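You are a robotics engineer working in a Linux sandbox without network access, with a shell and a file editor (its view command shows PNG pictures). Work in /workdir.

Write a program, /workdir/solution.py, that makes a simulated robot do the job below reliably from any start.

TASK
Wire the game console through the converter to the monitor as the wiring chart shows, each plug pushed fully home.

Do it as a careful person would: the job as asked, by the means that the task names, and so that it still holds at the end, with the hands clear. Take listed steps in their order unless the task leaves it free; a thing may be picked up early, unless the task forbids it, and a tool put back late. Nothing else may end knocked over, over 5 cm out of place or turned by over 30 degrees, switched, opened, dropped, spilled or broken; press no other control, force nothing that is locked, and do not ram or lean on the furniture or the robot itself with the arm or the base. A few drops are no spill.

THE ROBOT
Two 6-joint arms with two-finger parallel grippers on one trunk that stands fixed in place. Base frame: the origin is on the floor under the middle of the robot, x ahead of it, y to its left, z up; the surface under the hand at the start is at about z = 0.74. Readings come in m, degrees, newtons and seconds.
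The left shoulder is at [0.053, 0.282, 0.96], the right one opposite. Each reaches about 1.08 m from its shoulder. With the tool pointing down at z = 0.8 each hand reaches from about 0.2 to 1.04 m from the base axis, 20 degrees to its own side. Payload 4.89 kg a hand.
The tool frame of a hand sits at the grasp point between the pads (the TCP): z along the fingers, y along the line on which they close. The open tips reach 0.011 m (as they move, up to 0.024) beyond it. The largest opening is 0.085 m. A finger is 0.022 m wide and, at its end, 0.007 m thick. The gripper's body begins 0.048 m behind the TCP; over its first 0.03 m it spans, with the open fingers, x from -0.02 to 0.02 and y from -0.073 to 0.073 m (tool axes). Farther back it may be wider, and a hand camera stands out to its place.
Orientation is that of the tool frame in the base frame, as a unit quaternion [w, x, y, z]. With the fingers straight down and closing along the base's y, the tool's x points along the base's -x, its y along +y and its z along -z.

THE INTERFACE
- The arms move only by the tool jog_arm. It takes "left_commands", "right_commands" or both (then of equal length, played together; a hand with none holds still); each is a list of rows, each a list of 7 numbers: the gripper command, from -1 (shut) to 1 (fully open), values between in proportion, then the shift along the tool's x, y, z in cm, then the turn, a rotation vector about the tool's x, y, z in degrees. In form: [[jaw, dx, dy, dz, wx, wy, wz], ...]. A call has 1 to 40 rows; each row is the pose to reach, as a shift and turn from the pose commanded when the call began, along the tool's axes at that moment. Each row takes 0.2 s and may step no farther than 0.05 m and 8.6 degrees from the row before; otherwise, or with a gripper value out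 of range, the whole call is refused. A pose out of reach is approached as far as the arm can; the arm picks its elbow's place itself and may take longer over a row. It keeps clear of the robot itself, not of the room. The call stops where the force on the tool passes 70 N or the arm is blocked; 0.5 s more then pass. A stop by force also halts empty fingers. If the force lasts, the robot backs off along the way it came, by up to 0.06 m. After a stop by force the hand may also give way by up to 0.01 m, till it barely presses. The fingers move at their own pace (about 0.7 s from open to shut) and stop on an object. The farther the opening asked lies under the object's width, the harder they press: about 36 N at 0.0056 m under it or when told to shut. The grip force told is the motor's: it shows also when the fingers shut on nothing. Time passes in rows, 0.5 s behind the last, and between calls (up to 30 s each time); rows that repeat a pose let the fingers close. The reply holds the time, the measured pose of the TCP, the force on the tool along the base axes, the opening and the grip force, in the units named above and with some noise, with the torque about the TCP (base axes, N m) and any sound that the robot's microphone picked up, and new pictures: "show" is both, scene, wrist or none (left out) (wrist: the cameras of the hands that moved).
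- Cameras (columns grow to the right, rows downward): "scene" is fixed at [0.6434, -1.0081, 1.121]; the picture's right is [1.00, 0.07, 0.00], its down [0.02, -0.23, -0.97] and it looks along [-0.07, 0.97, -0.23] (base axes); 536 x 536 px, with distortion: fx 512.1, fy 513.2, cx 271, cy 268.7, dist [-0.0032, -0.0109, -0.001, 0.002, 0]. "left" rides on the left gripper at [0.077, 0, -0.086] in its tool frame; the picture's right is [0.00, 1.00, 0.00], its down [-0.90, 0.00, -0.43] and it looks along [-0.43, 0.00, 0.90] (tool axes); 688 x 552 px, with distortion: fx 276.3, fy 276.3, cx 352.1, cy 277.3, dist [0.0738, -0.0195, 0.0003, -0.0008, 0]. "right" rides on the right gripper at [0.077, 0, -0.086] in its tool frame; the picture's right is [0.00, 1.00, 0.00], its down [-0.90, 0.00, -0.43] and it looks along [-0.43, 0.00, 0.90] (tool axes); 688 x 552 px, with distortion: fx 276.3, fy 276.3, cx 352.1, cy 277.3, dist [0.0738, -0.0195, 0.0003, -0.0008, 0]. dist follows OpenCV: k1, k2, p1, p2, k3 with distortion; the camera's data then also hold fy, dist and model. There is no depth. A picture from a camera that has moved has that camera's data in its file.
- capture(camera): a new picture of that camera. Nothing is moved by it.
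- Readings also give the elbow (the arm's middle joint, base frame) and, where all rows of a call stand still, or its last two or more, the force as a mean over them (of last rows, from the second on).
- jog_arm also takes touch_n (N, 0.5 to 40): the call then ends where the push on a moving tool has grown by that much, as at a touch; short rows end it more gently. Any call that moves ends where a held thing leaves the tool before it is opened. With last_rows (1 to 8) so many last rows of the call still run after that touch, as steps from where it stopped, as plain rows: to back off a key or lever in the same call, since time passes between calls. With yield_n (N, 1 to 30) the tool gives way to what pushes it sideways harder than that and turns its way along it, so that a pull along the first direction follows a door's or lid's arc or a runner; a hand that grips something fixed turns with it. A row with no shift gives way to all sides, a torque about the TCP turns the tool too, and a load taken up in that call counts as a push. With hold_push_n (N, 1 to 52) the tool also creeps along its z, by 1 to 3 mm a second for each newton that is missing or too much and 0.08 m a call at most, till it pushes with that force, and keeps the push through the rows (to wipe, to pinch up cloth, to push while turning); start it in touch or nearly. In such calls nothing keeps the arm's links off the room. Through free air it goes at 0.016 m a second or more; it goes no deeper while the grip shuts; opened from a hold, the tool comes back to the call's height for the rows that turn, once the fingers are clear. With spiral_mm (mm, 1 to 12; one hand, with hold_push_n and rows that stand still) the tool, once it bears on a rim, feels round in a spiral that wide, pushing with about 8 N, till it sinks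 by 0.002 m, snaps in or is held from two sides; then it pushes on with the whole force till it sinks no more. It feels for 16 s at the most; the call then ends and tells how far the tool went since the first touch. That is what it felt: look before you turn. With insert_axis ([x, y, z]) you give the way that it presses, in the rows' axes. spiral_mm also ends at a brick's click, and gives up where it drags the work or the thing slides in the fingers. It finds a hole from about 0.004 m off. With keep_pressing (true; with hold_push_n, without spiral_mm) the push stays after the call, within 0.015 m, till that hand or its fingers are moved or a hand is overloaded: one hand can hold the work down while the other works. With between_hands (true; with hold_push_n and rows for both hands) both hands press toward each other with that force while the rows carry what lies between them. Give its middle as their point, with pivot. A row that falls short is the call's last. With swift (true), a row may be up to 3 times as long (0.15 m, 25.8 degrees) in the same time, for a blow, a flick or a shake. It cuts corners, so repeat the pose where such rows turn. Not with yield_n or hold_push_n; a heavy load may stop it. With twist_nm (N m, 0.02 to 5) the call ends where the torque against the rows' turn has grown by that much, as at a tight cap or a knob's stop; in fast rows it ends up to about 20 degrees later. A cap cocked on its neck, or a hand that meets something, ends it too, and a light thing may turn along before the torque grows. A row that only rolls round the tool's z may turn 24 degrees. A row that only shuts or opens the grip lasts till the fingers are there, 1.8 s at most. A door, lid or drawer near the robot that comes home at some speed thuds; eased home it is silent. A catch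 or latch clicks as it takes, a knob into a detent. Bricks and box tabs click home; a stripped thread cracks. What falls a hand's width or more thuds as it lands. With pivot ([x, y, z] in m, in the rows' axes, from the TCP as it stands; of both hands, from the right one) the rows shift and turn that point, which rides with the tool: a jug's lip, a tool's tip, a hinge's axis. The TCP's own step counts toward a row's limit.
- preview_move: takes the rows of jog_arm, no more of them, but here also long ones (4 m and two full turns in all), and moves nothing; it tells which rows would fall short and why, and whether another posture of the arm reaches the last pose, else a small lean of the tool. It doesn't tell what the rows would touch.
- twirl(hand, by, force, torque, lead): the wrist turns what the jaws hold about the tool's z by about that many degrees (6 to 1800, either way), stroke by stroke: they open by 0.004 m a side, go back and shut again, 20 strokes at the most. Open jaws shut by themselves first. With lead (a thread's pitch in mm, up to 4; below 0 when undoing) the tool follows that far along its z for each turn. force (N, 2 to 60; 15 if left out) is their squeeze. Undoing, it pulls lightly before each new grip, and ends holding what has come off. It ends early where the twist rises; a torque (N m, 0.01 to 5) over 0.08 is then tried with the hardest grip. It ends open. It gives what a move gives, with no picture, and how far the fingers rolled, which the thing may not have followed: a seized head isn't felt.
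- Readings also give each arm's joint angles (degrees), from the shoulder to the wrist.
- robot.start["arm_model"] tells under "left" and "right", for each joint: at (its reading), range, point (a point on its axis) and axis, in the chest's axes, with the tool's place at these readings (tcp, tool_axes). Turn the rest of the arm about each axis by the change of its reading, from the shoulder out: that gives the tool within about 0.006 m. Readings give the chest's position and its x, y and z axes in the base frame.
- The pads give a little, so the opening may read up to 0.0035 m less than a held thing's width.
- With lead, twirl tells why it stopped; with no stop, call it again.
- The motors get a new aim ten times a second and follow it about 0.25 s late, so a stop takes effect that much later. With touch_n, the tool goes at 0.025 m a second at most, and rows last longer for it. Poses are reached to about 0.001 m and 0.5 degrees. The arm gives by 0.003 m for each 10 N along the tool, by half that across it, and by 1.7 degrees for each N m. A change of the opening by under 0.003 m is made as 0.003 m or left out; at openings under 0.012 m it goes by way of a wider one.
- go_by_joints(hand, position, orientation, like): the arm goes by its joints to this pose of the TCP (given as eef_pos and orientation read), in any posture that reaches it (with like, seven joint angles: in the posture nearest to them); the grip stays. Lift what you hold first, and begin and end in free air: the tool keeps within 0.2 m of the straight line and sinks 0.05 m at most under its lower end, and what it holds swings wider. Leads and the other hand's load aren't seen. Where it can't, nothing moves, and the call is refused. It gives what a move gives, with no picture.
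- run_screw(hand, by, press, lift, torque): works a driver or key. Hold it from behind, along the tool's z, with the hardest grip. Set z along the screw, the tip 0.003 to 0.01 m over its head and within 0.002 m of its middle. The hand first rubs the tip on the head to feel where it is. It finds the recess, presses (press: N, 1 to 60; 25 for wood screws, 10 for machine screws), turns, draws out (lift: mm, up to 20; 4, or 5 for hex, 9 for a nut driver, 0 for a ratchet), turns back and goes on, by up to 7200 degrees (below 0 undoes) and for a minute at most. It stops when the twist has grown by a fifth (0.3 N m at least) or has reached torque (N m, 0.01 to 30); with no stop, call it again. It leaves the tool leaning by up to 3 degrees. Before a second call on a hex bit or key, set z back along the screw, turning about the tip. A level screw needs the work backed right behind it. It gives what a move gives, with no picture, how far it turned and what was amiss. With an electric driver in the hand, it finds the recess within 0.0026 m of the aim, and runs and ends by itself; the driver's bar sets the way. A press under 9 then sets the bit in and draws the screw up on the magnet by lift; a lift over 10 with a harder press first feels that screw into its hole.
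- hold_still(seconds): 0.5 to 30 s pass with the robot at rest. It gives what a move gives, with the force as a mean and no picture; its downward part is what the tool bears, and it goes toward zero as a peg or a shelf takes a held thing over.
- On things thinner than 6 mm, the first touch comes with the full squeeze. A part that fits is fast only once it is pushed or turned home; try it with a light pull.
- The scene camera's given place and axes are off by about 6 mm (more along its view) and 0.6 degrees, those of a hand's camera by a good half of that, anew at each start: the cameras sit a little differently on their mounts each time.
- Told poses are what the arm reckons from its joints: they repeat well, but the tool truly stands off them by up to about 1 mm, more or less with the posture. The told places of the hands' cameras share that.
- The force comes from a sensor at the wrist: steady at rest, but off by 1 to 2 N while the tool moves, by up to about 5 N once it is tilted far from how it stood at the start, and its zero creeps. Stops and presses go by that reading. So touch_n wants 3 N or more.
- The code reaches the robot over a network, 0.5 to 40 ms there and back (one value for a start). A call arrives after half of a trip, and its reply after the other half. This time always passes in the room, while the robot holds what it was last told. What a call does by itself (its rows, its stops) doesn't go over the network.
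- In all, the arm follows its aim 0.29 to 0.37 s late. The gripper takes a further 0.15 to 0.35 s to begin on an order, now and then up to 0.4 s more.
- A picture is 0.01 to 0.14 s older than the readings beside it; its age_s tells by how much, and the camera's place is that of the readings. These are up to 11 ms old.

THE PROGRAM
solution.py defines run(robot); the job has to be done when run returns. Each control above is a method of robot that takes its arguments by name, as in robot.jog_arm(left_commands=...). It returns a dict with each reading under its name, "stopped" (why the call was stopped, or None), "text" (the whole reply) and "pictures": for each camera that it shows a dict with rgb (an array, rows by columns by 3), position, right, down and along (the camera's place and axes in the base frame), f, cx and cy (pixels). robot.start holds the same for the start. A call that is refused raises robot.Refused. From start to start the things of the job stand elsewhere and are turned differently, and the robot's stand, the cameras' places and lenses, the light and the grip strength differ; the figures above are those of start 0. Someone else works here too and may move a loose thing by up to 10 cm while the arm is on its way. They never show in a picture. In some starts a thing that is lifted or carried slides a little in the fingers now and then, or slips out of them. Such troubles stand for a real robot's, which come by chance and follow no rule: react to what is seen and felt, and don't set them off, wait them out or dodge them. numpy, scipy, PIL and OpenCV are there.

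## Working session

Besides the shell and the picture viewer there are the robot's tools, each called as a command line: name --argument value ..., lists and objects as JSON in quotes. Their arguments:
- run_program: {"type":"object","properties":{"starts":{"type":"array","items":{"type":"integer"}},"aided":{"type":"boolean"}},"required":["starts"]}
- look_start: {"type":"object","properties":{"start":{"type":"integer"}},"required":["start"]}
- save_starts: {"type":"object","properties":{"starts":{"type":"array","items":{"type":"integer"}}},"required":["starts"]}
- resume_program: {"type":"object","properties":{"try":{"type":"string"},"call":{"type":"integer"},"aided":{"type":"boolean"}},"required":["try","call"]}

Start 0 reads:
t: 0.0
left_eef_pos: [0.5886, 0.2608, 1.0897]
left_orientation: [0.0, 0.0, 1.0, 0.0]
left_force: [0.0, 0.0, 0.0]
left_wrist_torque: [0.0, 0.0, 0.0]
left_grip_width: 0.0852
left_grasp_force: 0.0
left_joint angles: [2.7, 6.3, 0.0, 91.1, 97.5, 90.0, 2.8]
left_elbow: [0.106, 0.4111, 1.382]
right_eef_pos: [0.6025, -0.2055, 1.1068]
right_orientation: [0.0, 0.0, 1.0, 0.0]
right_force: [0.0, 0.0, 0.0]
right_wrist_torque: [0.0, 0.0, 0.0]
right_grip_width: 0.0852
right_grasp_force: 0.1
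right_joint angles: [8.3, 10.4, 0.0, 83.8, 94.2, 90.0, 8.3]
right_elbow: [0.1348, -0.402, 1.378]
chest position: [0.0, 0.0001, 0.9599]
chest axes: [[1.0, 0.0, 0.0], [0.0, 1.0, 0.0], [0.0, 0.0, 1.0]]
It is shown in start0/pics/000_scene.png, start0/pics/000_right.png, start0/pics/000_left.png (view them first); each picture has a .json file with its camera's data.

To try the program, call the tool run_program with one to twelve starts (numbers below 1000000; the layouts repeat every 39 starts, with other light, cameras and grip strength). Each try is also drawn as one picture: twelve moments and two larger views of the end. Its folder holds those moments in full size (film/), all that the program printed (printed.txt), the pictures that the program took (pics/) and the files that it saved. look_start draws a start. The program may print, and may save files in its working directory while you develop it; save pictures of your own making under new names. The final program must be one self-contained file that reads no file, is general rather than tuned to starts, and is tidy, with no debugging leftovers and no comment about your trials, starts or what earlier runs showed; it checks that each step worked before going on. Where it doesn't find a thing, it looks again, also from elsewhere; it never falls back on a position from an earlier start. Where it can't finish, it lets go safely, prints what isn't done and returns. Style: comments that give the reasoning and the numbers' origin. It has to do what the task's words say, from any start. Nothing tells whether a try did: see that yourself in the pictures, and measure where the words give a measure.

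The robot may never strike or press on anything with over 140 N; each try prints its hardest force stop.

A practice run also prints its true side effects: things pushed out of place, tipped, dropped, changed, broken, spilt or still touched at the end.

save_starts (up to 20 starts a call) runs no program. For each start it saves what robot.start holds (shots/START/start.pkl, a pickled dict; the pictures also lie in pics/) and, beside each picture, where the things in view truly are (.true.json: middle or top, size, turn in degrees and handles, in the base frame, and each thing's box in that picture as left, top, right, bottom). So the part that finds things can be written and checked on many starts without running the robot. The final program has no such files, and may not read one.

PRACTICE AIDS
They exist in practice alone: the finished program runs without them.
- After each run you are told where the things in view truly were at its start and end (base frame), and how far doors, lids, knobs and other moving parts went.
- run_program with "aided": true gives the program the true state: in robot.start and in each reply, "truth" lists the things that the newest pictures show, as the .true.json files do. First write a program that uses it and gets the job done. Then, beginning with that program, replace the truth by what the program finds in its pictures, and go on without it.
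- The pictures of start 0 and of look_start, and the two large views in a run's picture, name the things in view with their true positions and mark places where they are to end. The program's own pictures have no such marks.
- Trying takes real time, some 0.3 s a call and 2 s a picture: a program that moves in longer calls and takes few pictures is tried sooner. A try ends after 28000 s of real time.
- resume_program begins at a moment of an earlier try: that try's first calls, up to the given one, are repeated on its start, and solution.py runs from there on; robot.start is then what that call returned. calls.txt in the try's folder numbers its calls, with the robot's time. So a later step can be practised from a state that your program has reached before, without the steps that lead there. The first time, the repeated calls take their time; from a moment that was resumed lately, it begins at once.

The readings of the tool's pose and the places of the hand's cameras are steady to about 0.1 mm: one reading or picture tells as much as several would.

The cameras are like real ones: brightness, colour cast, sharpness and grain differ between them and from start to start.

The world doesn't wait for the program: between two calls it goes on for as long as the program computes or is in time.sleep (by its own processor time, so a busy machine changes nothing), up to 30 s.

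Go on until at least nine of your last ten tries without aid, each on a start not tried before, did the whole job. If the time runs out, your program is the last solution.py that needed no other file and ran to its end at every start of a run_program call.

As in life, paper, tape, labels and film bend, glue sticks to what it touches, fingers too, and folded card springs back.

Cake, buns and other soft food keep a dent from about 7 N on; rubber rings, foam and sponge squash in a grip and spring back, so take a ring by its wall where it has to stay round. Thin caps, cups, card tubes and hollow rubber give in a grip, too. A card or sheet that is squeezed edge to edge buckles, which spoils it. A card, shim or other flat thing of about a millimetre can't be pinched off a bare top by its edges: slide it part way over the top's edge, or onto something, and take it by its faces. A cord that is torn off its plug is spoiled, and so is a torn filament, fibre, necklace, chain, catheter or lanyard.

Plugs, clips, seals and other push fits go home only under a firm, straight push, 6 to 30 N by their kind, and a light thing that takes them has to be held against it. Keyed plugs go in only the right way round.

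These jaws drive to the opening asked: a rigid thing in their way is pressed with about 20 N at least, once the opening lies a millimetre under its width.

```bash
cd /workdir; ls -laR . | head -50; cat start0/pics/*.json; nproc; python3 -c "import cv2, scipy, numpy; print(cv2.__version__, scipy.__version__, numpy.__version__)"; python3 --version
```

```text
.:
total 16
drwxr-xr-x  4 agent agent 4096 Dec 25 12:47 .
drwxr-xr-x 22 root  root  4096 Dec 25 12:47 ..
drwxr-xr-x  2 agent agent 4096 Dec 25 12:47 pics
drwxr-xr-x  3 agent agent 4096 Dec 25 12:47 start0

./pics:
total 8
drwxr-xr-x 2 agent agent 4096 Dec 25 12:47 .
drwxr-xr-x 4 agent agent 4096 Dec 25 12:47 ..

./start0:
total 12
drwxr-xr-x 3 agent agent 4096 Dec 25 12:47 .
drwxr-xr-x 4 agent agent 4096 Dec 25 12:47 ..
drwxr-xr-x 2 agent agent 4096 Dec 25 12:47 pics

./start0/pics:
total 1364
drwxr-xr-x 2 agent agent   4096 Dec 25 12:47 .
drwxr-xr-x 3 agent agent   4096 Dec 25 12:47 ..
-rw-r--r-- 1 agent agent    274 Jan  1  1970 000_left.json
-rw-r--r-- 1 agent agent 509020 Jan  1  1970 000_left.png
-rw-r--r-- 1 agent agent    271 Jan  1  1970 000_right.json
-rw-r--r-- 1 agent agent 479604 Jan  1  1970 000_right.png
-rw-r--r-- 1 agent agent    275 Jan  1  1970 000_scene.json
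-rw-r--r-- 1 agent agent 377844 Jan  1  1970 000_scene.png
{"position": [0.5121, 0.2604, 1.1756], "right": [-0.0006, 1.0, 0.0014], "down": [0.9021, 0.0001, 0.4313], "along": [0.4313, 0.0016, -0.9021], "f": 276.3, "cx": 352.1, "cy": 277.3, "fy": 276.3, "dist": [0.0738, -0.0195, 0.0003, -0.0008, 0], "model": "radial", "age_s": 0.015}{"position": [0.525, -0.2058, 1.1933], "right": [0.0, 1.0, 0.0008], "down": [0.9025, -0.0004, 0.4306], "along": [0.4306, 0.0008, -0.9025], "f": 276.3, "cx": 352.1, "cy": 277.3, "fy": 276.3, "dist": [0.0738, -0.0195, 0.0003, -0.0008, 0], "model": "radial", "age_s": 0.027}{"position": [0.6434, -1.0081, 1.121], "right": [0.9975, 0.0704, 0.0], "down": [0.0164, -0.2317, -0.9726], "along": [-0.0685, 0.9702, -0.2323], "f": 512.1, "cx": 271.0, "cy": 268.7, "fy": 513.2, "dist": [-0.0032, -0.0109, -0.001, 0.002, 0], "model": "radial", "age_s": 0.093}2
4.12.0 1.16.1 2.3.5
Python 3.13.15
```

View /workdir/start0/pics/000_scene.png

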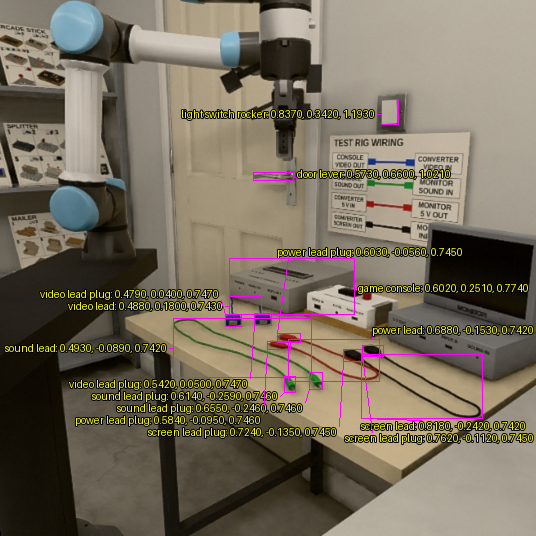

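View /workdir/start0/pics/000_right.png

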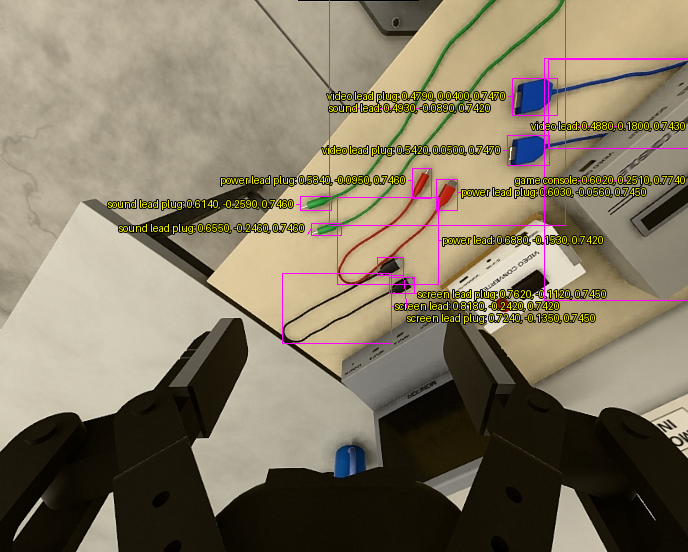

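View /workdir/start0/pics/000_left.png

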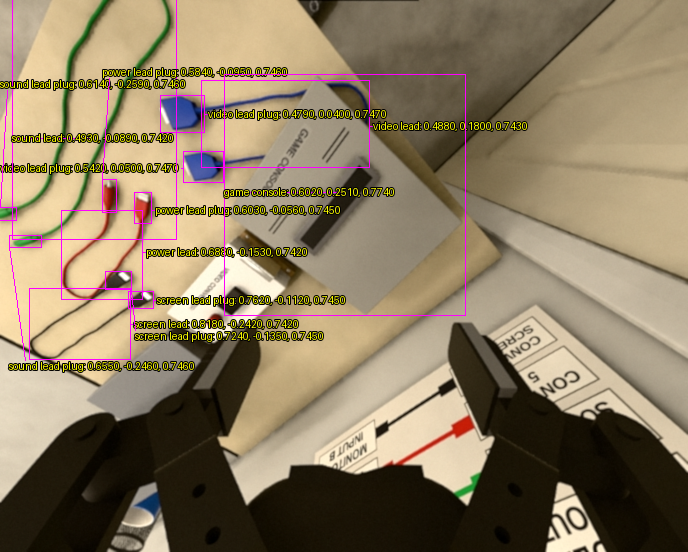

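save_starts --starts '[0,1,2,3,4,5,6,7,8,9,10,11,12,13,14,15,16,17,18,19]'

```text
shots/0: start.pkl, pics/000_scene.true.json, pics/000_right.true.json, pics/000_left.true.json
shots/1: start.pkl, pics/000_scene.true.json, pics/000_right.true.json, pics/000_left.true.json
shots/2: start.pkl, pics/000_scene.true.json, pics/000_right.true.json, pics/000_left.true.json
shots/3: start.pkl, pics/000_scene.true.json, pics/000_right.true.json, pics/000_left.true.json
shots/4: start.pkl, pics/000_scene.true.json, pics/000_right.true.json, pics/000_left.true.json
shots/5: start.pkl, pics/000_scene.true.json, pics/000_right.true.json, pics/000_left.true.json
shots/6: start.pkl, pics/000_scene.true.json, pics/000_right.true.json, pics/000_left.true.json
shots/7: start.pkl, pics/000_scene.true.json, pics/000_right.true.json, pics/000_left.true.json
shots/8: start.pkl, pics/000_scene.true.json, pics/000_right.true.json, pics/000_left.true.json
shots/9: start.pkl, pics/000_scene.true.json, pics/000_right.true.json, pics/000_left.true.json
shots/10: start.pkl, pics/000_scene.true.json, pics/000_right.true.json, pics/000_left.true.json
shots/11: start.pkl, pics/000_scene.true.json, pics/000_right.true.json, pics/000_left.true.json
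shots/12: start.pkl, pics/000_scene.true.json, pics/000_right.true.json, pics/000_left.true.json
shots/13: start.pkl, pics/000_scene.true.json, pics/000_right.true.json, pics/000_left.true.json
shots/14: start.pkl, pics/000_scene.true.json, pics/000_right.true.json, pics/000_left.true.json
shots/15: start.pkl, pics/000_scene.true.json, pics/000_right.true.json, pics/000_left.true.json
shots/16: start.pkl, pics/000_scene.true.json, pics/000_right.true.json, pics/000_left.true.json
shots/17: start.pkl, pics/000_scene.true.json, pics/000_right.true.json, pics/000_left.true.json
shots/18: start.pkl, pics/000_scene.true.json, pics/000_right.true.json, pics/000_left.true.json
shots/19: start.pkl, pics/000_scene.true.json, pics/000_right.true.json, pics/000_left.true.json
```

```bash
cd /workdir; ls -R shots/0; for c in scene right left; do echo $c; cat shots/0/pics/000_$c.true.json; echo; done; python3 -c "
import pickle
d=pickle.load(open('shots/0/start.pkl','rb'))
for k,v in d.items():
    if k=='pictures':
        for kk,vv in v.items(): print(kk,{a:(b if a!='rgb' else b.shape) for a,b in vv.items()})
    else: print(k,v)
"
```

```text
shots/0:
pics
start.pkl

shots/0/pics:
000_left.json
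000_left.png
000_left.true.json
000_right.json
000_right.png
000_right.true.json
000_scene.json
000_scene.png
000_scene.true.json
scene
{"time_s": 0.0, "things": [{"name": "video lead", "centre": [0.488, 0.18, 0.743], "corners": [[0.475, 0.063, 0.747], [0.538, 0.074, 0.747], [0.496, 0.274, 0.742], [0.45, 0.266, 0.742]], "top_z": 0.747, "box": [229, 296, 261, 314]}, {"name": "video lead plug", "centre": [0.479, 0.04, 0.747], "size": [0.034, 0.015, 0.051], "yaw": -171.0, "tilt": 90, "foot_top_z": [0.74, 0.755], "box": [225, 314, 241, 326]}, {"name": "video lead plug", "centre": [0.542, 0.05, 0.747], "size": [0.034, 0.015, 0.051], "yaw": -171.0, "tilt": 90, "foot_top_z": [0.74, 0.755], "box": [254, 313, 271, 325]}, {"name": "sound lead", "centre": [0.493, -0.089, 0.742], "corners": [[0.353, 0.02, 0.742], [0.606, -0.236, 0.746], [0.648, -0.223, 0.746], [0.378, 0.048, 0.742]], "top_z": 0.746, "box": [173, 318, 311, 377]}, {"name": "sound lead plug", "centre": [0.614, -0.259, 0.746], "size": [0.012, 0.012, 0.052], "yaw": -162.0, "tilt": 90, "foot_top_z": [0.74, 0.752], "box": [284, 376, 295, 392]}, {"name": "sound lead plug", "centre": [0.655, -0.246, 0.746], "size": [0.012, 0.012, 0.052], "yaw": -162.0, "tilt": 90, "foot_top_z": [0.74, 0.752], "box": [309, 372, 322, 389]}, {"name": "power lead", "centre": [0.688, -0.153, 0.742], "corners": [[0.733, -0.225, 0.742], [0.757, -0.206, 0.742], [0.622, -0.064, 0.745], [0.604, -0.104, 0.746]], "top_z": 0.746, "box": [288, 339, 379, 381]}, {"name": "power lead plug", "centre": [0.584, -0.095, 0.746], "size": [0.012, 0.012, 0.048], "yaw": 65.0, "tilt": 90, "foot_top_z": [0.74, 0.752], "box": [267, 341, 290, 349]}, {"name": "power lead plug", "centre": [0.603, -0.056, 0.745], "size": [0.017, 0.01, 0.047], "yaw": 65.0, "tilt": 90, "foot_top_z":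 [0.74, 0.75], "box": [277, 333, 300, 342]}, {"name": "screen lead", "centre": [0.818, -0.242, 0.742], "corners": [[0.857, -0.336, 0.742], [0.888, -0.318, 0.742], [0.773, -0.13, 0.745], [0.736, -0.153, 0.745]], "top_z": 0.745, "box": [361, 354, 482, 418]}, {"name": "screen lead plug", "centre": [0.724, -0.135, 0.745], "size": [0.021, 0.011, 0.047], "yaw": 32.0, "tilt": 90, "foot_top_z": [0.74, 0.751], "box": [343, 349, 362, 361]}, {"name": "screen lead plug", "centre": [0.762, -0.112, 0.745], "size": [0.021, 0.011, 0.047], "yaw": 32.0, "tilt": 90, "foot_top_z": [0.74, 0.751], "box": [362, 345, 383, 356]}, {"name": "light switch rocker", "centre": [0.837, 0.342, 1.193], "handles": [[0.838, 0.343, 1.173]], "moves": "turns", "axis": [0.71, -0.71, 0.0], "pivot": [0.838, 0.343, 1.193], "now": 7.0, "shut_open": [-7.0, 7.0], "box": [381, 99, 398, 124]}, {"name": "game console", "centre": [0.602, 0.251, 0.774], "size": [0.2, 0.25, 0.069], "yaw": -41.0, "tilt": 0, "foot_top_z": [0.74, 0.809], "box": [229, 258, 354, 314]}, {"name": "door lever", "centre": [0.573, 0.66, 1.021], "handles": [[0.496, 0.626, 1.022]], "moves": "turns", "axis": [-0.71, -0.71, 0.0], "pivot": [0.587, 0.618, 1.02], "now": -0.0, "shut_open": [0.0, 40.0], "box": [253, 172, 293, 180]}]}
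right
{"time_s": 0.0, "things": [{"name": "video lead", "centre": [0.488, 0.18, 0.743], "corners": [[0.475, 0.063, 0.747], [0.538, 0.074, 0.747], [0.496, 0.274, 0.742], [0.45, 0.266, 0.742]], "top_z": 0.747, "box": [548, 59, 699, 148]}, {"name": "video lead plug", "centre": [0.479, 0.04, 0.747], "size": [0.034, 0.015, 0.051], "yaw": -171.0, "tilt": 90, "foot_top_z": [0.74, 0.755], "box": [512, 78, 557, 115]}, {"name": "video lead plug", "centre": [0.542, 0.05, 0.747], "size": [0.034, 0.015, 0.051], "yaw": -171.0, "tilt": 90, "foot_top_z": [0.74, 0.755], "box": [507, 135, 549, 165]}, {"name": "sound lead", "centre": [0.493, -0.089, 0.742], "corners": [[0.353, 0.02, 0.742], [0.606, -0.236, 0.746], [0.648, -0.223, 0.746], [0.378, 0.048, 0.742]], "top_z": 0.746, "box": [329, -3, 565, 225]}, {"name": "sound lead plug", "centre": [0.614, -0.259, 0.746], "size": [0.012, 0.012, 0.052], "yaw": -162.0, "tilt": 90, "foot_top_z": [0.74, 0.752], "box": [300, 196, 331, 210]}, {"name": "sound lead plug", "centre": [0.655, -0.246, 0.746], "size": [0.012, 0.012, 0.052], "yaw": -162.0, "tilt": 90, "foot_top_z": [0.74, 0.752], "box": [311, 223, 341, 235]}, {"name": "power lead", "centre": [0.688, -0.153, 0.742], "corners": [[0.733, -0.225, 0.742], [0.757, -0.206, 0.742], [0.622, -0.064, 0.745], [0.604, -0.104, 0.746]], "top_z": 0.746, "box": [337, 197, 438, 284]}, {"name": "power lead plug", "centre": [0.584, -0.095, 0.746], "size": [0.012, 0.012, 0.048], "yaw": 65.0, "tilt": 90, "foot_top_z": [0.74, 0.752], "box": [412, 168, 431, 198]}, {"name": "power lead plug", "centre": [0.603, -0.056, 0.745], "size": [0.017, 0.01, 0.047], "yaw": 65.0, "tilt": 90, "foot_top_z": [0.74, 0.75], "box": [436, 179, 457, 210]}, {"name": "screen lead", "centre": [0.818, -0.242, 0.742], "corners": [[0.857, -0.336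, 0.742], [0.888, -0.318, 0.742], [0.773, -0.13, 0.745], [0.736, -0.153, 0.745]], "top_z": 0.745, "box": [282, 273, 391, 343]}, {"name": "screen lead plug", "centre": [0.724, -0.135, 0.745], "size": [0.021, 0.011, 0.047], "yaw": 32.0, "tilt": 90, "foot_top_z": [0.74, 0.751], "box": [377, 257, 403, 275]}, {"name": "screen lead plug", "centre": [0.762, -0.112, 0.745], "size": [0.021, 0.011, 0.047], "yaw": 32.0, "tilt": 90, "foot_top_z": [0.74, 0.751], "box": [389, 277, 414, 293]}, {"name": "light switch rocker", "centre": [0.837, 0.342, 1.193], "handles": [[0.838, 0.343, 1.173]], "moves": "turns", "axis": [0.71, -0.71, 0.0], "pivot": [0.838, 0.343, 1.193], "now": 7.0, "shut_open": [-7.0, 7.0]}, {"name": "game console", "centre": [0.602, 0.251, 0.774], "size": [0.2, 0.25, 0.069], "yaw": -41.0, "tilt": 0, "foot_top_z": [0.74, 0.809], "box": [544, 58, 705, 300]}, {"name": "door lever", "centre": [0.573, 0.66, 1.021], "handles": [[0.496, 0.626, 1.022]], "moves": "turns", "axis": [-0.71, -0.71, 0.0], "pivot": [0.587, 0.618, 1.02], "now": -0.0, "shut_open": [0.0, 40.0]}]}
left
{"time_s": 0.0, "things": [{"name": "video lead", "centre": [0.488, 0.18, 0.743], "corners": [[0.475, 0.063, 0.747], [0.538, 0.074, 0.747], [0.496, 0.274, 0.742], [0.45, 0.266, 0.742]], "top_z": 0.747, "box": [201, 80, 369, 167]}, {"name": "video lead plug", "centre": [0.479, 0.04, 0.747], "size": [0.034, 0.015, 0.051], "yaw": -171.0, "tilt": 90, "foot_top_z": [0.74, 0.755], "box": [160, 95, 204, 132]}, {"name": "video lead plug", "centre": [0.542, 0.05, 0.747], "size": [0.034, 0.015, 0.051], "yaw": -171.0, "tilt": 90, "foot_top_z": [0.74, 0.755], "box": [183, 151, 223, 182]}, {"name": "sound lead", "centre": [0.493, -0.089, 0.742], "corners": [[0.353, 0.02, 0.742], [0.606, -0.236, 0.746], [0.648, -0.223,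 0.746], [0.378, 0.048, 0.742]], "top_z": 0.746, "box": [12, -4, 176, 239]}, {"name": "sound lead plug", "centre": [0.614, -0.259, 0.746], "size": [0.012, 0.012, 0.052], "yaw": -162.0, "tilt": 90, "foot_top_z": [0.74, 0.752], "box": [-2, 207, 16, 220]}, {"name": "sound lead plug", "centre": [0.655, -0.246, 0.746], "size": [0.012, 0.012, 0.052], "yaw": -162.0, "tilt": 90, "foot_top_z": [0.74, 0.752], "box": [9, 235, 41, 247]}, {"name": "power lead", "centre": [0.688, -0.153, 0.742], "corners": [[0.733, -0.225, 0.742], [0.757, -0.206, 0.742], [0.622, -0.064, 0.745], [0.604, -0.104, 0.746]], "top_z": 0.746, "box": [61, 210, 142, 299]}, {"name": "power lead plug", "centre": [0.584, -0.095, 0.746], "size": [0.012, 0.012, 0.048], "yaw": 65.0, "tilt": 90, "foot_top_z": [0.74, 0.752], "box": [102, 179, 116, 212]}, {"name": "power lead plug", "centre": [0.603, -0.056, 0.745], "size": [0.017, 0.01, 0.047], "yaw": 65.0, "tilt": 90, "foot_top_z": [0.74, 0.75], "box": [134, 192, 151, 223]}, {"name": "screen lead", "centre": [0.818, -0.242, 0.742], "corners": [[0.857, -0.336, 0.742], [0.888, -0.318, 0.742], [0.773, -0.13, 0.745], [0.736, -0.153, 0.745]], "top_z": 0.745, "box": [29, 288, 130, 359]}, {"name": "screen lead plug", "centre": [0.724, -0.135, 0.745], "size": [0.021, 0.011, 0.047], "yaw": 32.0, "tilt": 90, "foot_top_z": [0.74, 0.751], "box": [105, 271, 131, 289]}, {"name": "screen lead plug", "centre": [0.762, -0.112, 0.745], "size": [0.021, 0.011, 0.047], "yaw": 32.0, "tilt": 90, "foot_top_z": [0.74, 0.751], "box": [128, 291, 153, 308]}, {"name": "light switch rocker", "centre": [0.837, 0.342, 1.193], "handles": [[0.838, 0.343, 1.173]], "moves": "turns", "axis": [0.71, -0.71, 0.0], "pivot": [0.838, 0.343, 1.193], "now": 7.0, "shut_open": [-7.0, 7.0]}, {"name": "game console",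 "centre": [0.602, 0.251, 0.774], "size": [0.2, 0.25, 0.069], "yaw": -41.0, "tilt": 0, "foot_top_z": [0.74, 0.809], "box": [224, 74, 465, 315]}, {"name": "door lever", "centre": [0.573, 0.66, 1.021], "handles": [[0.496, 0.626, 1.022]], "moves": "turns", "axis": [-0.71, -0.71, 0.0], "pivot": [0.587, 0.618, 1.02], "now": -0.0, "shut_open": [0.0, 40.0]}]}
stopped None
text t: 0.0
left_eef_pos: [0.5886, 0.2608, 1.0897]
left_orientation: [0.0, 0.0, 1.0, 0.0]
left_force: [0.0, 0.0, 0.0]
left_wrist_torque: [0.0, 0.0, 0.0]
left_grip_width: 0.0852
left_grasp_force: 0.0
left_joint angles: [2.7, 6.3, 0.0, 91.1, 97.5, 90.0, 2.8]
left_elbow: [0.106, 0.4111, 1.382]
right_eef_pos: [0.6025, -0.2055, 1.1068]
right_orientation: [0.0, 0.0, 1.0, 0.0]
right_force: [0.0, 0.0, 0.0]
right_wrist_torque: [0.0, 0.0, 0.0]
right_grip_width: 0.0852
right_grasp_force: 0.1
right_joint angles: [8.3, 10.4, 0.0, 83.8, 94.2, 90.0, 8.3]
right_elbow: [0.1348, -0.402, 1.378]
chest position: [0.0, 0.0001, 0.9599]
chest axes: [[1.0, 0.0, 0.0], [0.0, 1.0, 0.0], [0.0, 0.0, 1.0]]
t 0.0
left_eef_pos [0.5886, 0.2608, 1.0897]
left_orientation [0.0, 0.0, 1.0, 0.0]
left_force [0.0, 0.0, 0.0]
left_wrist_torque [0.0, 0.0, 0.0]
left_grip_width 0.0852
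left_grasp_force 0.0
left_joint angles [2.7, 6.3, 0.0, 91.1, 97.5, 90.0, 2.8]
left_elbow [0.106, 0.4111, 1.382]
right_eef_pos [0.6025, -0.2055, 1.1068]
right_orientation [0.0, 0.0, 1.0, 0.0]
right_force [0.0, 0.0, 0.0]
right_wrist_torque [0.0, 0.0, 0.0]
right_grip_width 0.0852
right_grasp_force 0.1
right_joint angles [8.3, 10.4, 0.0, 83.8, 94.2, 90.0, 8.3]
right_elbow [0.1348, -0.402, 1.378]
chest position [0.0, 0.0001, 0.9599]
chest axes [[1.0, 0.0, 0.0], [0.0, 1.0, 0.0], [0.0, 0.0, 1.0]]
scene {'position': array([ 0.6434, -1.0081,  1.121 ]), 'right': array([0.9975, 0.0704, 0.    ]), 'down': array([ 0.0164, -0.2317, -0.9726]), 'along': array([-0.0685,  0.9702, -0.2323]), 'f': 512.1, 'cx': 271.0, 'cy': 268.7, 'fy': 513.2, 'dist': array([-0.0032, -0.0109, -0.001 ,  0.002 ,  0.    ]), 'model': 'radial', 'age_s': 0.093, 'rgb': (536, 536, 3)}
right {'position': array([ 0.525 , -0.2058,  1.1933]), 'right': array([0.e+00, 1.e+00, 8.e-04]), 'down': array([ 9.025e-01, -4.000e-04,  4.306e-01]), 'along': array([ 4.306e-01,  8.000e-04, -9.025e-01]), 'f': 276.3, 'cx': 352.1, 'cy': 277.3, 'fy': 276.3, 'dist': array([ 0.0738, -0.0195,  0.0003, -0.0008,  0.    ]), 'model': 'radial', 'age_s': 0.027, 'rgb': (552, 688, 3)}
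left {'position': array([0.5121, 0.2604, 1.1756]), 'right': array([-6.0e-04,  1.0e+00,  1.4e-03]), 'down': array([9.021e-01, 1.000e-04, 4.313e-01]), 'along': array([ 0.4313,  0.0016, -0.9021]), 'f': 276.3, 'cx': 352.1, 'cy': 277.3, 'fy': 276.3, 'dist': array([ 0.0738, -0.0195,  0.0003, -0.0008,  0.    ]), 'model': 'radial', 'age_s': 0.015, 'rgb': (552, 688, 3)}
arm_model {'left': {'at': [2.74, 6.32, 0.0, 91.12, 97.48, 90.02, 2.77], 'range': [[-170.0, 170.0], [-95.0, 112.0], [0.0, 0.0], [2.0, 164.0], [-66.0, 273.0], [-170.0, 170.0], [-175.0, 175.0]], 'point': [[0.06, 0.42, 0.0], [0.0534, 0.2822, 0.0], [0.0534, 0.2822, 0.0], [0.1064, 0.4108, 0.4224], [0.4947, 0.3922, 0.3716], [0.4886, 0.2654, 0.3716], [0.5886, 0.2606, 0.2717]], 'axis': [[0.0, 0.0, -1.0], [0.0477, 0.9989, 0.0], [0.0, 0.0, 0.0], [0.0477, 0.9989, 0.0], [-0.0477, -0.9989, 0.0], [0.9989, -0.0477, 0.0006], [-0.0006, -0.0003, 1.0]], 'slides': [False, False, False, False, False, False, False], 'tcp': [0.5886, 0.2607, 0.1296], 'tool_axes': [[-1.0, -0.0006, -0.0006], [-0.0006, 1.0, 0.0003], [0.0006, 0.0003, -1.0]]}, 'right': {'at': [8.28, 10.41, 0.0, 83.83, 94.24, 90.01, 8.29], 'range': [[-170.0, 170.0], [-95.0, 112.0], [0.0, 0.0], [2.0, 164.0], [-66.0, 273.0], [-170.0, 170.0], [-175.0, 175.0]], 'point': [[0.06, -0.42, 0.0], [0.0401, -0.2834, 0.0], [0.0401, -0.2834, 0.0], [0.135, -0.402, 0.418], [0.5219, -0.3457, 0.389], [0.5036, -0.22, 0.389], [0.6025, -0.2056, 0.289]], 'axis': [[0.0, 0.0, 1.0], [-0.1441, 0.9896, 0.0], [0.0, 0.0, 0.0], [-0.1441, 0.9896, 0.0], [0.1441, -0.9896, 0.0], [-0.9896, -0.1441, 0.0001], [-0.0001, -0.0002, -1.0]], 'slides': [False, False, False, False, False, False, False], 'tcp': [0.6025, -0.2056, 0.1469], 'tool_axes': [[-1.0, 0.0001, 0.0001], [0.0001, 1.0, -0.0002], [-0.0001, -0.0002, -1.0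]]}}
```

save_starts --starts '[20,21,22,23,24,25,26,27,28,29,30,31,32,33,34,35,36,37,38]'

```text
shots/20: start.pkl, pics/000_scene.true.json, pics/000_right.true.json, pics/000_left.true.json
shots/21: start.pkl, pics/000_scene.true.json, pics/000_right.true.json, pics/000_left.true.json
shots/22: start.pkl, pics/000_scene.true.json, pics/000_right.true.json, pics/000_left.true.json
shots/23: start.pkl, pics/000_scene.true.json, pics/000_right.true.json, pics/000_left.true.json
shots/24: start.pkl, pics/000_scene.true.json, pics/000_right.true.json, pics/000_left.true.json
shots/25: start.pkl, pics/000_scene.true.json, pics/000_right.true.json, pics/000_left.true.json
shots/26: start.pkl, pics/000_scene.true.json, pics/000_right.true.json, pics/000_left.true.json
shots/27: start.pkl, pics/000_scene.true.json, pics/000_right.true.json, pics/000_left.true.json
shots/28: start.pkl, pics/000_scene.true.json, pics/000_right.true.json, pics/000_left.true.json
shots/29: start.pkl, pics/000_scene.true.json, pics/000_right.true.json, pics/000_left.true.json
shots/30: start.pkl, pics/000_scene.true.json, pics/000_right.true.json, pics/000_left.true.json
shots/31: start.pkl, pics/000_scene.true.json, pics/000_right.true.json, pics/000_left.true.json
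shots/32: start.pkl, pics/000_scene.true.json, pics/000_right.true.json, pics/000_left.true.json
shots/33: start.pkl, pics/000_scene.true.json, pics/000_right.true.json, pics/000_left.true.json
shots/34: start.pkl, pics/000_scene.true.json, pics/000_right.true.json, pics/000_left.true.json
shots/35: start.pkl, pics/000_scene.true.json, pics/000_right.true.json, pics/000_left.true.json
shots/36: start.pkl, pics/000_scene.true.json, pics/000_right.true.json, pics/000_left.true.json
shots/37: start.pkl, pics/000_scene.true.json, pics/000_right.true.json, pics/000_left.true.json
shots/38: start.pkl, pics/000_scene.true.json, pics/000_right.true.json, pics/000_left.true.json
```

```bash
cd /workdir; mkdir -p tools view; cat > tools/mont.py <<'E'
import sys,pickle,cv2,numpy as np
cam=sys.argv[1]; out=sys.argv[2]; cols=int(sys.argv[3]); ss=[int(a) for a in sys.argv[4:]]
ims=[]
for s in ss:
    d=pickle.load(open(f'shots/{s}/start.pkl','rb'))
    im=d['pictures'][cam]['rgb'][...,::-1].copy()
    cv2.putText(im,str(s),(5,25),0,0.9,(0,0,255),2)
    ims.append(im)
H=max(i.shape[0] for i in ims);W=max(i.shape[1] for i in ims)
ims=[np.pad(i,((0,H-i.shape[0]),(0,W-i.shape[1]),(0,0))) for i in ims]
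while len(ims)%cols: ims.append(ims[0]*0)
cv2.imwrite(out,np.vstack([np.hstack(ims[i:i+cols]) for i in range(0,len(ims),cols)]))
E
python3 tools/mont.py scene view/a.png 3 0 1 2 3 4 5 6 7 8; python3 tools/mont.py scene view/b.png 3 9 10 11 12 13 14 15 16 17
python3 - <<'E'
import pickle,json,numpy as np
for s in range(39):
    d=pickle.load(open(f'/workdir/shots/{s}/start.pkl','rb'))
    T={}
    for c in ['scene','left','right']:
        for t in json.load(open(f'/workdir/shots/{s}/pics/000_{c}.true.json'))['things']:
            T[(t['name'],tuple(t['centre']))]=t
    g=[t for k,t in T.items() if k[0]=='game console']
    p=d['pictures']
    print(s,[ (t['centre'],t['size'],t['yaw']) for t in g],p['scene']['position'],p['scene']['rgb'].shape,p['scene']['f'],p['left']['rgb'].shape,p['left']['f'],d['left_eef_pos'],d['right_eef_pos'],d['chest position'], sorted(set(k[0] for k in T if 'lead' not in k[0] and k[0]!='game console')))
E
```

```text
0 [([0.602, 0.251, 0.774], [0.2, 0.25, 0.069], -41.0)] [ 0.6434 -1.0081  1.121 ] (536, 536, 3) 512.1 (552, 688, 3) 276.3 [0.5886, 0.2608, 1.0897] [0.6025, -0.2055, 1.1068] [0.0, 0.0001, 0.9599] ['door lever', 'light switch rocker']
1 [([0.679, 0.167, 0.774], [0.2, 0.25, 0.069], -47.0)] [ 0.9655 -1.0531  1.2044] (536, 536, 3) 519.7 (552, 688, 3) 276.3 [0.6643, 0.2139, 1.0254] [0.5189, -0.3562, 1.0198] [-0.0002, 0.0, 0.96] ['door lever', 'light switch rocker']
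2 [([0.597, 0.312, 0.774], [0.2, 0.25, 0.069], -43.0)] [ 1.0375 -0.8876  1.0837] (536, 536, 3) 522.3 (552, 688, 3) 276.3 [0.692, 0.3349, 1.0475] [0.5392, -0.1535, 1.1009] [-0.0, 0.0001, 0.96] ['door lever', 'light switch rocker']
3 [([0.626, 0.332, 0.774], [0.2, 0.25, 0.069], -41.0)] [-0.2636  0.0863  1.2532] (536, 536, 3) 566.9 (552, 688, 3) 276.3 [0.5429, 0.3041, 1.0195] [0.5376, -0.1595, 1.083] [0.0, -0.0001, 0.9599] []
4 [([0.635, 0.414, 0.774], [0.2, 0.25, 0.069], -41.0)] [ 0.6515 -1.1109  1.3921] (536, 536, 3) 709.7 (552, 688, 3) 276.3 [0.5041, 0.4362, 1.0783] [0.5575, -0.056, 1.0661] [-0.0, 0.0001, 0.9599] ['door lever', 'light switch rocker']
5 [([0.709, 0.29, 0.774], [0.2, 0.25, 0.069], -41.0)] [ 1.2574 -0.6514  1.3019] (536, 536, 3) 457.0 (552, 688, 3) 276.3 [0.5009, 0.2514, 1.0687] [0.5187, -0.2133, 1.0745] [0.0001, -0.0003, 0.9599] ['door lever', 'light switch rocker']
6 [([0.669, 0.307, 0.774], [0.2, 0.25, 0.069], -41.0)] [ 1.1966 -1.196   1.1449] (536, 536, 3) 689.2 (552, 688, 3) 276.3 [0.617, 0.3707, 1.0926] [0.5328, -0.174, 1.0953] [-0.0, 0.0001, 0.9601] ['door lever', 'light switch rocker']
7 [([0.725, 0.283, 0.774], [0.2, 0.25, 0.069], -43.0)] [ 1.0357 -0.9324  1.0692] (536, 536, 3) 510.0 (552, 688, 3) 276.3 [0.6208, 0.2683, 1.0925] [0.6443, -0.2205, 1.0352] [-0.0001, -0.0, 0.96] ['door lever', 'light switch rocker']
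8 [([0.637, 0.276, 0.774], [0.2, 0.25, 0.069], -40.0)] [ 1.1432 -0.7789  1.299 ] (536, 536, 3) 495.1 (552, 688, 3) 276.3 [0.6387, 0.331, 1.043] [0.6492, -0.2161, 1.0536] [0.0, 0.0002, 0.9601] ['door lever', 'light switch rocker', 'rig monitor']
9 [([0.636, 0.269, 0.774], [0.2, 0.25, 0.069], -45.0)] [ 0.8273 -1.7134  1.2482] (536, 536, 3) 716.5 (552, 688, 3) 276.3 [0.5283, 0.1884, 1.0974] [0.5859, -0.316, 1.1088] [0.0001, -0.0001, 0.96] ['light switch rocker']
10 [([0.598, 0.296, 0.774], [0.2, 0.25, 0.069], -45.0)] [ 0.9698 -0.9018  1.1375] (536, 536, 3) 518.2 (552, 688, 3) 276.3 [0.4983, 0.2568, 1.088] [0.5187, -0.2115, 1.1046] [0.0001, -0.0, 0.96] ['door lever', 'light switch rocker']
11 [([0.7, 0.163, 0.774], [0.2, 0.25, 0.069], -57.0)] [ 0.7195 -1.0599  1.181 ] (536, 536, 3) 492.0 (552, 688, 3) 276.3 [0.5714, 0.1768, 1.028] [0.6595, -0.4545, 1.0809] [0.0, 0.0, 0.9602] ['door lever', 'light switch rocker']
12 [([0.625, 0.197, 0.774], [0.2, 0.25, 0.069], -43.0)] [ 1.045  -1.3708  1.1278] (536, 536, 3) 711.6 (552, 688, 3) 276.3 [0.569, 0.182, 1.0456] [0.5821, -0.3304, 1.0479] [-0.0001, -0.0, 0.9599] ['door lever', 'light switch rocker']
13 [([0.599, 0.364, 0.774], [0.2, 0.25, 0.069], -46.0)] [ 1.157  -0.7365  1.0783] (536, 536, 3) 515.4 (552, 688, 3) 276.3 [0.567, 0.4361, 1.0064] [0.6064, -0.0866, 1.0494] [0.0001, -0.0001, 0.9598] ['door lever', 'light switch rocker', 'rig monitor']
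14 [] [0.4631 0.6124 1.674 ] (536, 536, 3) 579.6 (552, 688, 3) 276.3 [0.5015, 0.25, 1.0965] [0.5579, -0.2317, 1.0425] [-0.0003, 0.0, 0.9601] ['rig monitor']
15 [([0.659, 0.28, 0.774], [0.2, 0.25, 0.069], -46.0)] [ 0.6977 -0.9605  1.2796] (536, 536, 3) 525.7 (552, 688, 3) 276.3 [0.6354, 0.2347, 1.0375] [0.5128, -0.226, 1.0185] [-0.0002, -0.0001, 0.96] ['door lever', 'light switch rocker']
16 [([0.621, 0.259, 0.774], [0.2, 0.25, 0.069], -42.0)] [ 0.9576 -0.9386  1.2166] (536, 536, 3) 520.0 (552, 688, 3) 276.3 [0.6822, 0.3021, 1.0421] [0.5212, -0.2086, 1.0206] [-0.0002, -0.0001, 0.9601] ['door lever', 'light switch rocker']
17 [([0.618, 0.198, 0.774], [0.2, 0.25, 0.069], -42.0)] [ 0.6646 -1.3588  1.2854] (536, 536, 3) 694.4 (552, 688, 3) 276.3 [0.552, 0.0973, 1.0841] [0.523, -0.3708, 1.0244] [-0.0, -0.0, 0.9601] ['light switch rocker']
18 [([0.633, 0.265, 0.774], [0.2, 0.25, 0.069], -45.0)] [ 0.7553 -0.9903  1.1742] (536, 536, 3) 533.4 (552, 688, 3) 276.3 [0.5994, 0.2229, 1.0494] [0.5031, -0.2471, 1.1129] [0.0, 0.0001, 0.9598] ['door lever', 'light switch rocker']
19 [([0.654, 0.287, 0.774], [0.2, 0.25, 0.069], -42.0)] [ 0.7345 -1.3214  1.1645] (536, 536, 3) 716.5 (552, 688, 3) 276.3 [0.6777, 0.2799, 1.0422] [0.5139, -0.224, 1.0815] [0.0002, 0.0002, 0.96] ['door lever', 'light switch rocker']
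20 [([0.667, 0.293, 0.774], [0.2, 0.25, 0.069], -45.0)] [ 1.1586 -1.1784  1.2288] (536, 536, 3) 667.2 (552, 688, 3) 276.3 [0.5538, 0.217, 1.0644] [0.6508, -0.3387, 1.0431] [0.0, 0.0, 0.9601] ['door lever', 'light switch rocker']
21 [([0.621, 0.32, 0.774], [0.2, 0.25, 0.069], -46.0)] [ 0.622  -0.9718  1.1277] (536, 536, 3) 504.3 (552, 688, 3) 276.3 [0.6158, 0.353, 1.0292] [0.5829, -0.2359, 1.0794] [-0.0001, 0.0001, 0.9601] ['door lever', 'light switch rocker']
22 [([0.658, 0.269, 0.774], [0.2, 0.25, 0.069], -55.0)] [ 0.7605 -1.2522  1.4524] (536, 536, 3) 716.5 (552, 688, 3) 276.3 [0.643, 0.2791, 1.0341] [0.6459, -0.2147, 1.0272] [-0.0, -0.0002, 0.9602] ['door lever', 'light switch rocker', 'rig monitor']
23 [([0.627, 0.334, 0.774], [0.2, 0.25, 0.069], -41.0)] [ 0.8921 -0.9315  1.1148] (536, 536, 3) 525.7 (552, 688, 3) 276.3 [0.5544, 0.2288, 1.0247] [0.6274, -0.2924, 1.1116] [0.0, -0.0, 0.9601] ['light switch rocker']
24 [([0.661, 0.29, 0.774], [0.2, 0.25, 0.069], -43.0)] [ 0.9072 -1.2917  1.223 ] (536, 536, 3) 705.4 (552, 688, 3) 276.3 [0.65, 0.3256, 1.0696] [0.6629, -0.2683, 1.0356] [0.0001, -0.0001, 0.96] ['door lever', 'light switch rocker', 'rig monitor']
25 [([0.645, 0.263, 0.774], [0.2, 0.25, 0.069], -52.0)] [ 0.817  -0.9698  1.129 ] (536, 536, 3) 514.5 (552, 688, 3) 276.3 [0.614, 0.2795, 1.069] [0.5235, -0.1999, 1.0427] [-0.0, -0.0001, 0.9598] ['door lever', 'light switch rocker']
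26 [([0.828, 0.234, 0.774], [0.2, 0.25, 0.069], -93.0)] [-5.0000e-04  7.2390e-01  1.1445e+00] (536, 536, 3) 475.1 (552, 688, 3) 276.3 [0.5831, 0.3942, 1.0653] [0.5697, -0.2371, 1.0177] [-0.0001, -0.0001, 0.9601] ['rig monitor']
27 [([0.73, 0.276, 0.774], [0.2, 0.25, 0.069], -51.0)] [ 0.7191 -0.9807  1.2176] (536, 536, 3) 508.9 (552, 688, 3) 276.3 [0.5344, 0.1703, 1.0444] [0.5924, -0.2962, 1.0901] [-0.0001, -0.0, 0.96] ['light switch rocker']
28 [([0.661, 0.215, 0.774], [0.2, 0.25, 0.069], -46.0)] [ 0.723  -0.9906  1.2695] (536, 536, 3) 508.3 (552, 688, 3) 276.3 [0.5881, 0.2544, 1.043] [0.5839, -0.3485, 1.093] [-0.0001, -0.0, 0.96] ['door lever', 'light switch rocker']
29 [([0.717, 0.365, 0.774], [0.2, 0.25, 0.069], -41.0)] [ 1.2413 -0.7305  1.1569] (536, 536, 3) 494.2 (552, 688, 3) 276.3 [0.498, 0.257, 1.0948] [0.5174, -0.2164, 1.1041] [0.0002, -0.0, 0.9599] ['light switch rocker']
30 [([0.649, -0.163, 0.774], [0.2, 0.25, 0.069], -96.0)] [0.1421 0.8548 1.306 ] (536, 536, 3) 697.8 (552, 688, 3) 276.3 [0.5584, -0.0521, 1.0464] [0.4126, -0.582, 1.0318] [0.0001, -0.0001, 0.9599] ['door lever', 'light switch rocker', 'rig monitor']
31 [([0.673, 0.371, 0.774], [0.2, 0.25, 0.069], -46.0)] [-0.0943  0.5053  1.3007] (536, 536, 3) 511.1 (552, 688, 3) 276.3 [0.5104, 0.3357, 1.0578] [0.5535, -0.0872, 1.0106] [-0.0003, 0.0001, 0.9599] ['light switch rocker']
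32 [([0.598, 0.301, 0.774], [0.2, 0.25, 0.069], -45.0)] [ 1.0069 -0.8619  1.1057] (536, 536, 3) 504.0 (552, 688, 3) 276.3 [0.5349, 0.2893, 1.1099] [0.5278, -0.189, 1.0733] [-0.0002, -0.0, 0.96] ['door lever', 'light switch rocker']
33 [([0.65, 0.269, 0.774], [0.2, 0.25, 0.069], -49.0)] [ 0.9459 -0.9082  1.1125] (536, 536, 3) 496.0 (552, 688, 3) 276.3 [0.5907, 0.2424, 1.0912] [0.5779, -0.2102, 1.0375] [-0.0, 0.0001, 0.9601] ['door lever', 'light switch rocker', 'rig monitor']
34 [([0.635, -0.16, 0.774], [0.2, 0.25, 0.069], -90.0)] [ 0.0799 -1.2251  1.2318] (536, 536, 3) 576.5 (552, 688, 3) 276.3 [0.5565, -0.0632, 1.0285] [0.4308, -0.5337, 1.0048] [-0.0001, 0.0001, 0.9599] ['light switch rocker', 'rig monitor']
35 [([0.639, 0.279, 0.774], [0.2, 0.25, 0.069], -40.0)] [ 0.758  -0.9837  1.206 ] (536, 536, 3) 521.6 (552, 688, 3) 276.3 [0.635, 0.329, 1.019] [0.5112, -0.2299, 1.0809] [0.0001, -0.0002, 0.96] ['door lever', 'light switch rocker']
36 [([0.645, 0.141, 0.774], [0.2, 0.25, 0.069], -43.0)] [ 0.9078 -1.0709  1.2032] (536, 536, 3) 527.8 (552, 688, 3) 276.3 [0.5563, 0.0669, 1.0835] [0.6273, -0.4683, 1.0219] [-0.0001, 0.0002, 0.9599] ['light switch rocker']
37 [([0.642, -0.159, 0.774], [0.2, 0.25, 0.069], -90.0)] [ 0.2219 -1.262   1.0872] (536, 536, 3) 504.1 (552, 688, 3) 276.3 [0.5605, -0.0023, 1.0187] [0.3866, -0.5254, 1.0302] [-0.0001, 0.0, 0.96] ['door lever', 'light switch rocker', 'rig monitor']
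38 [([0.649, 0.344, 0.774], [0.2, 0.25, 0.069], -48.0)] [ 0.8175 -0.9141  1.1541] (536, 536, 3) 524.2 (552, 688, 3) 276.3 [0.548, 0.2865, 1.0991] [0.5256, -0.1943, 1.108] [-0.0001, 0.0002, 0.96] ['light switch rocker']
```

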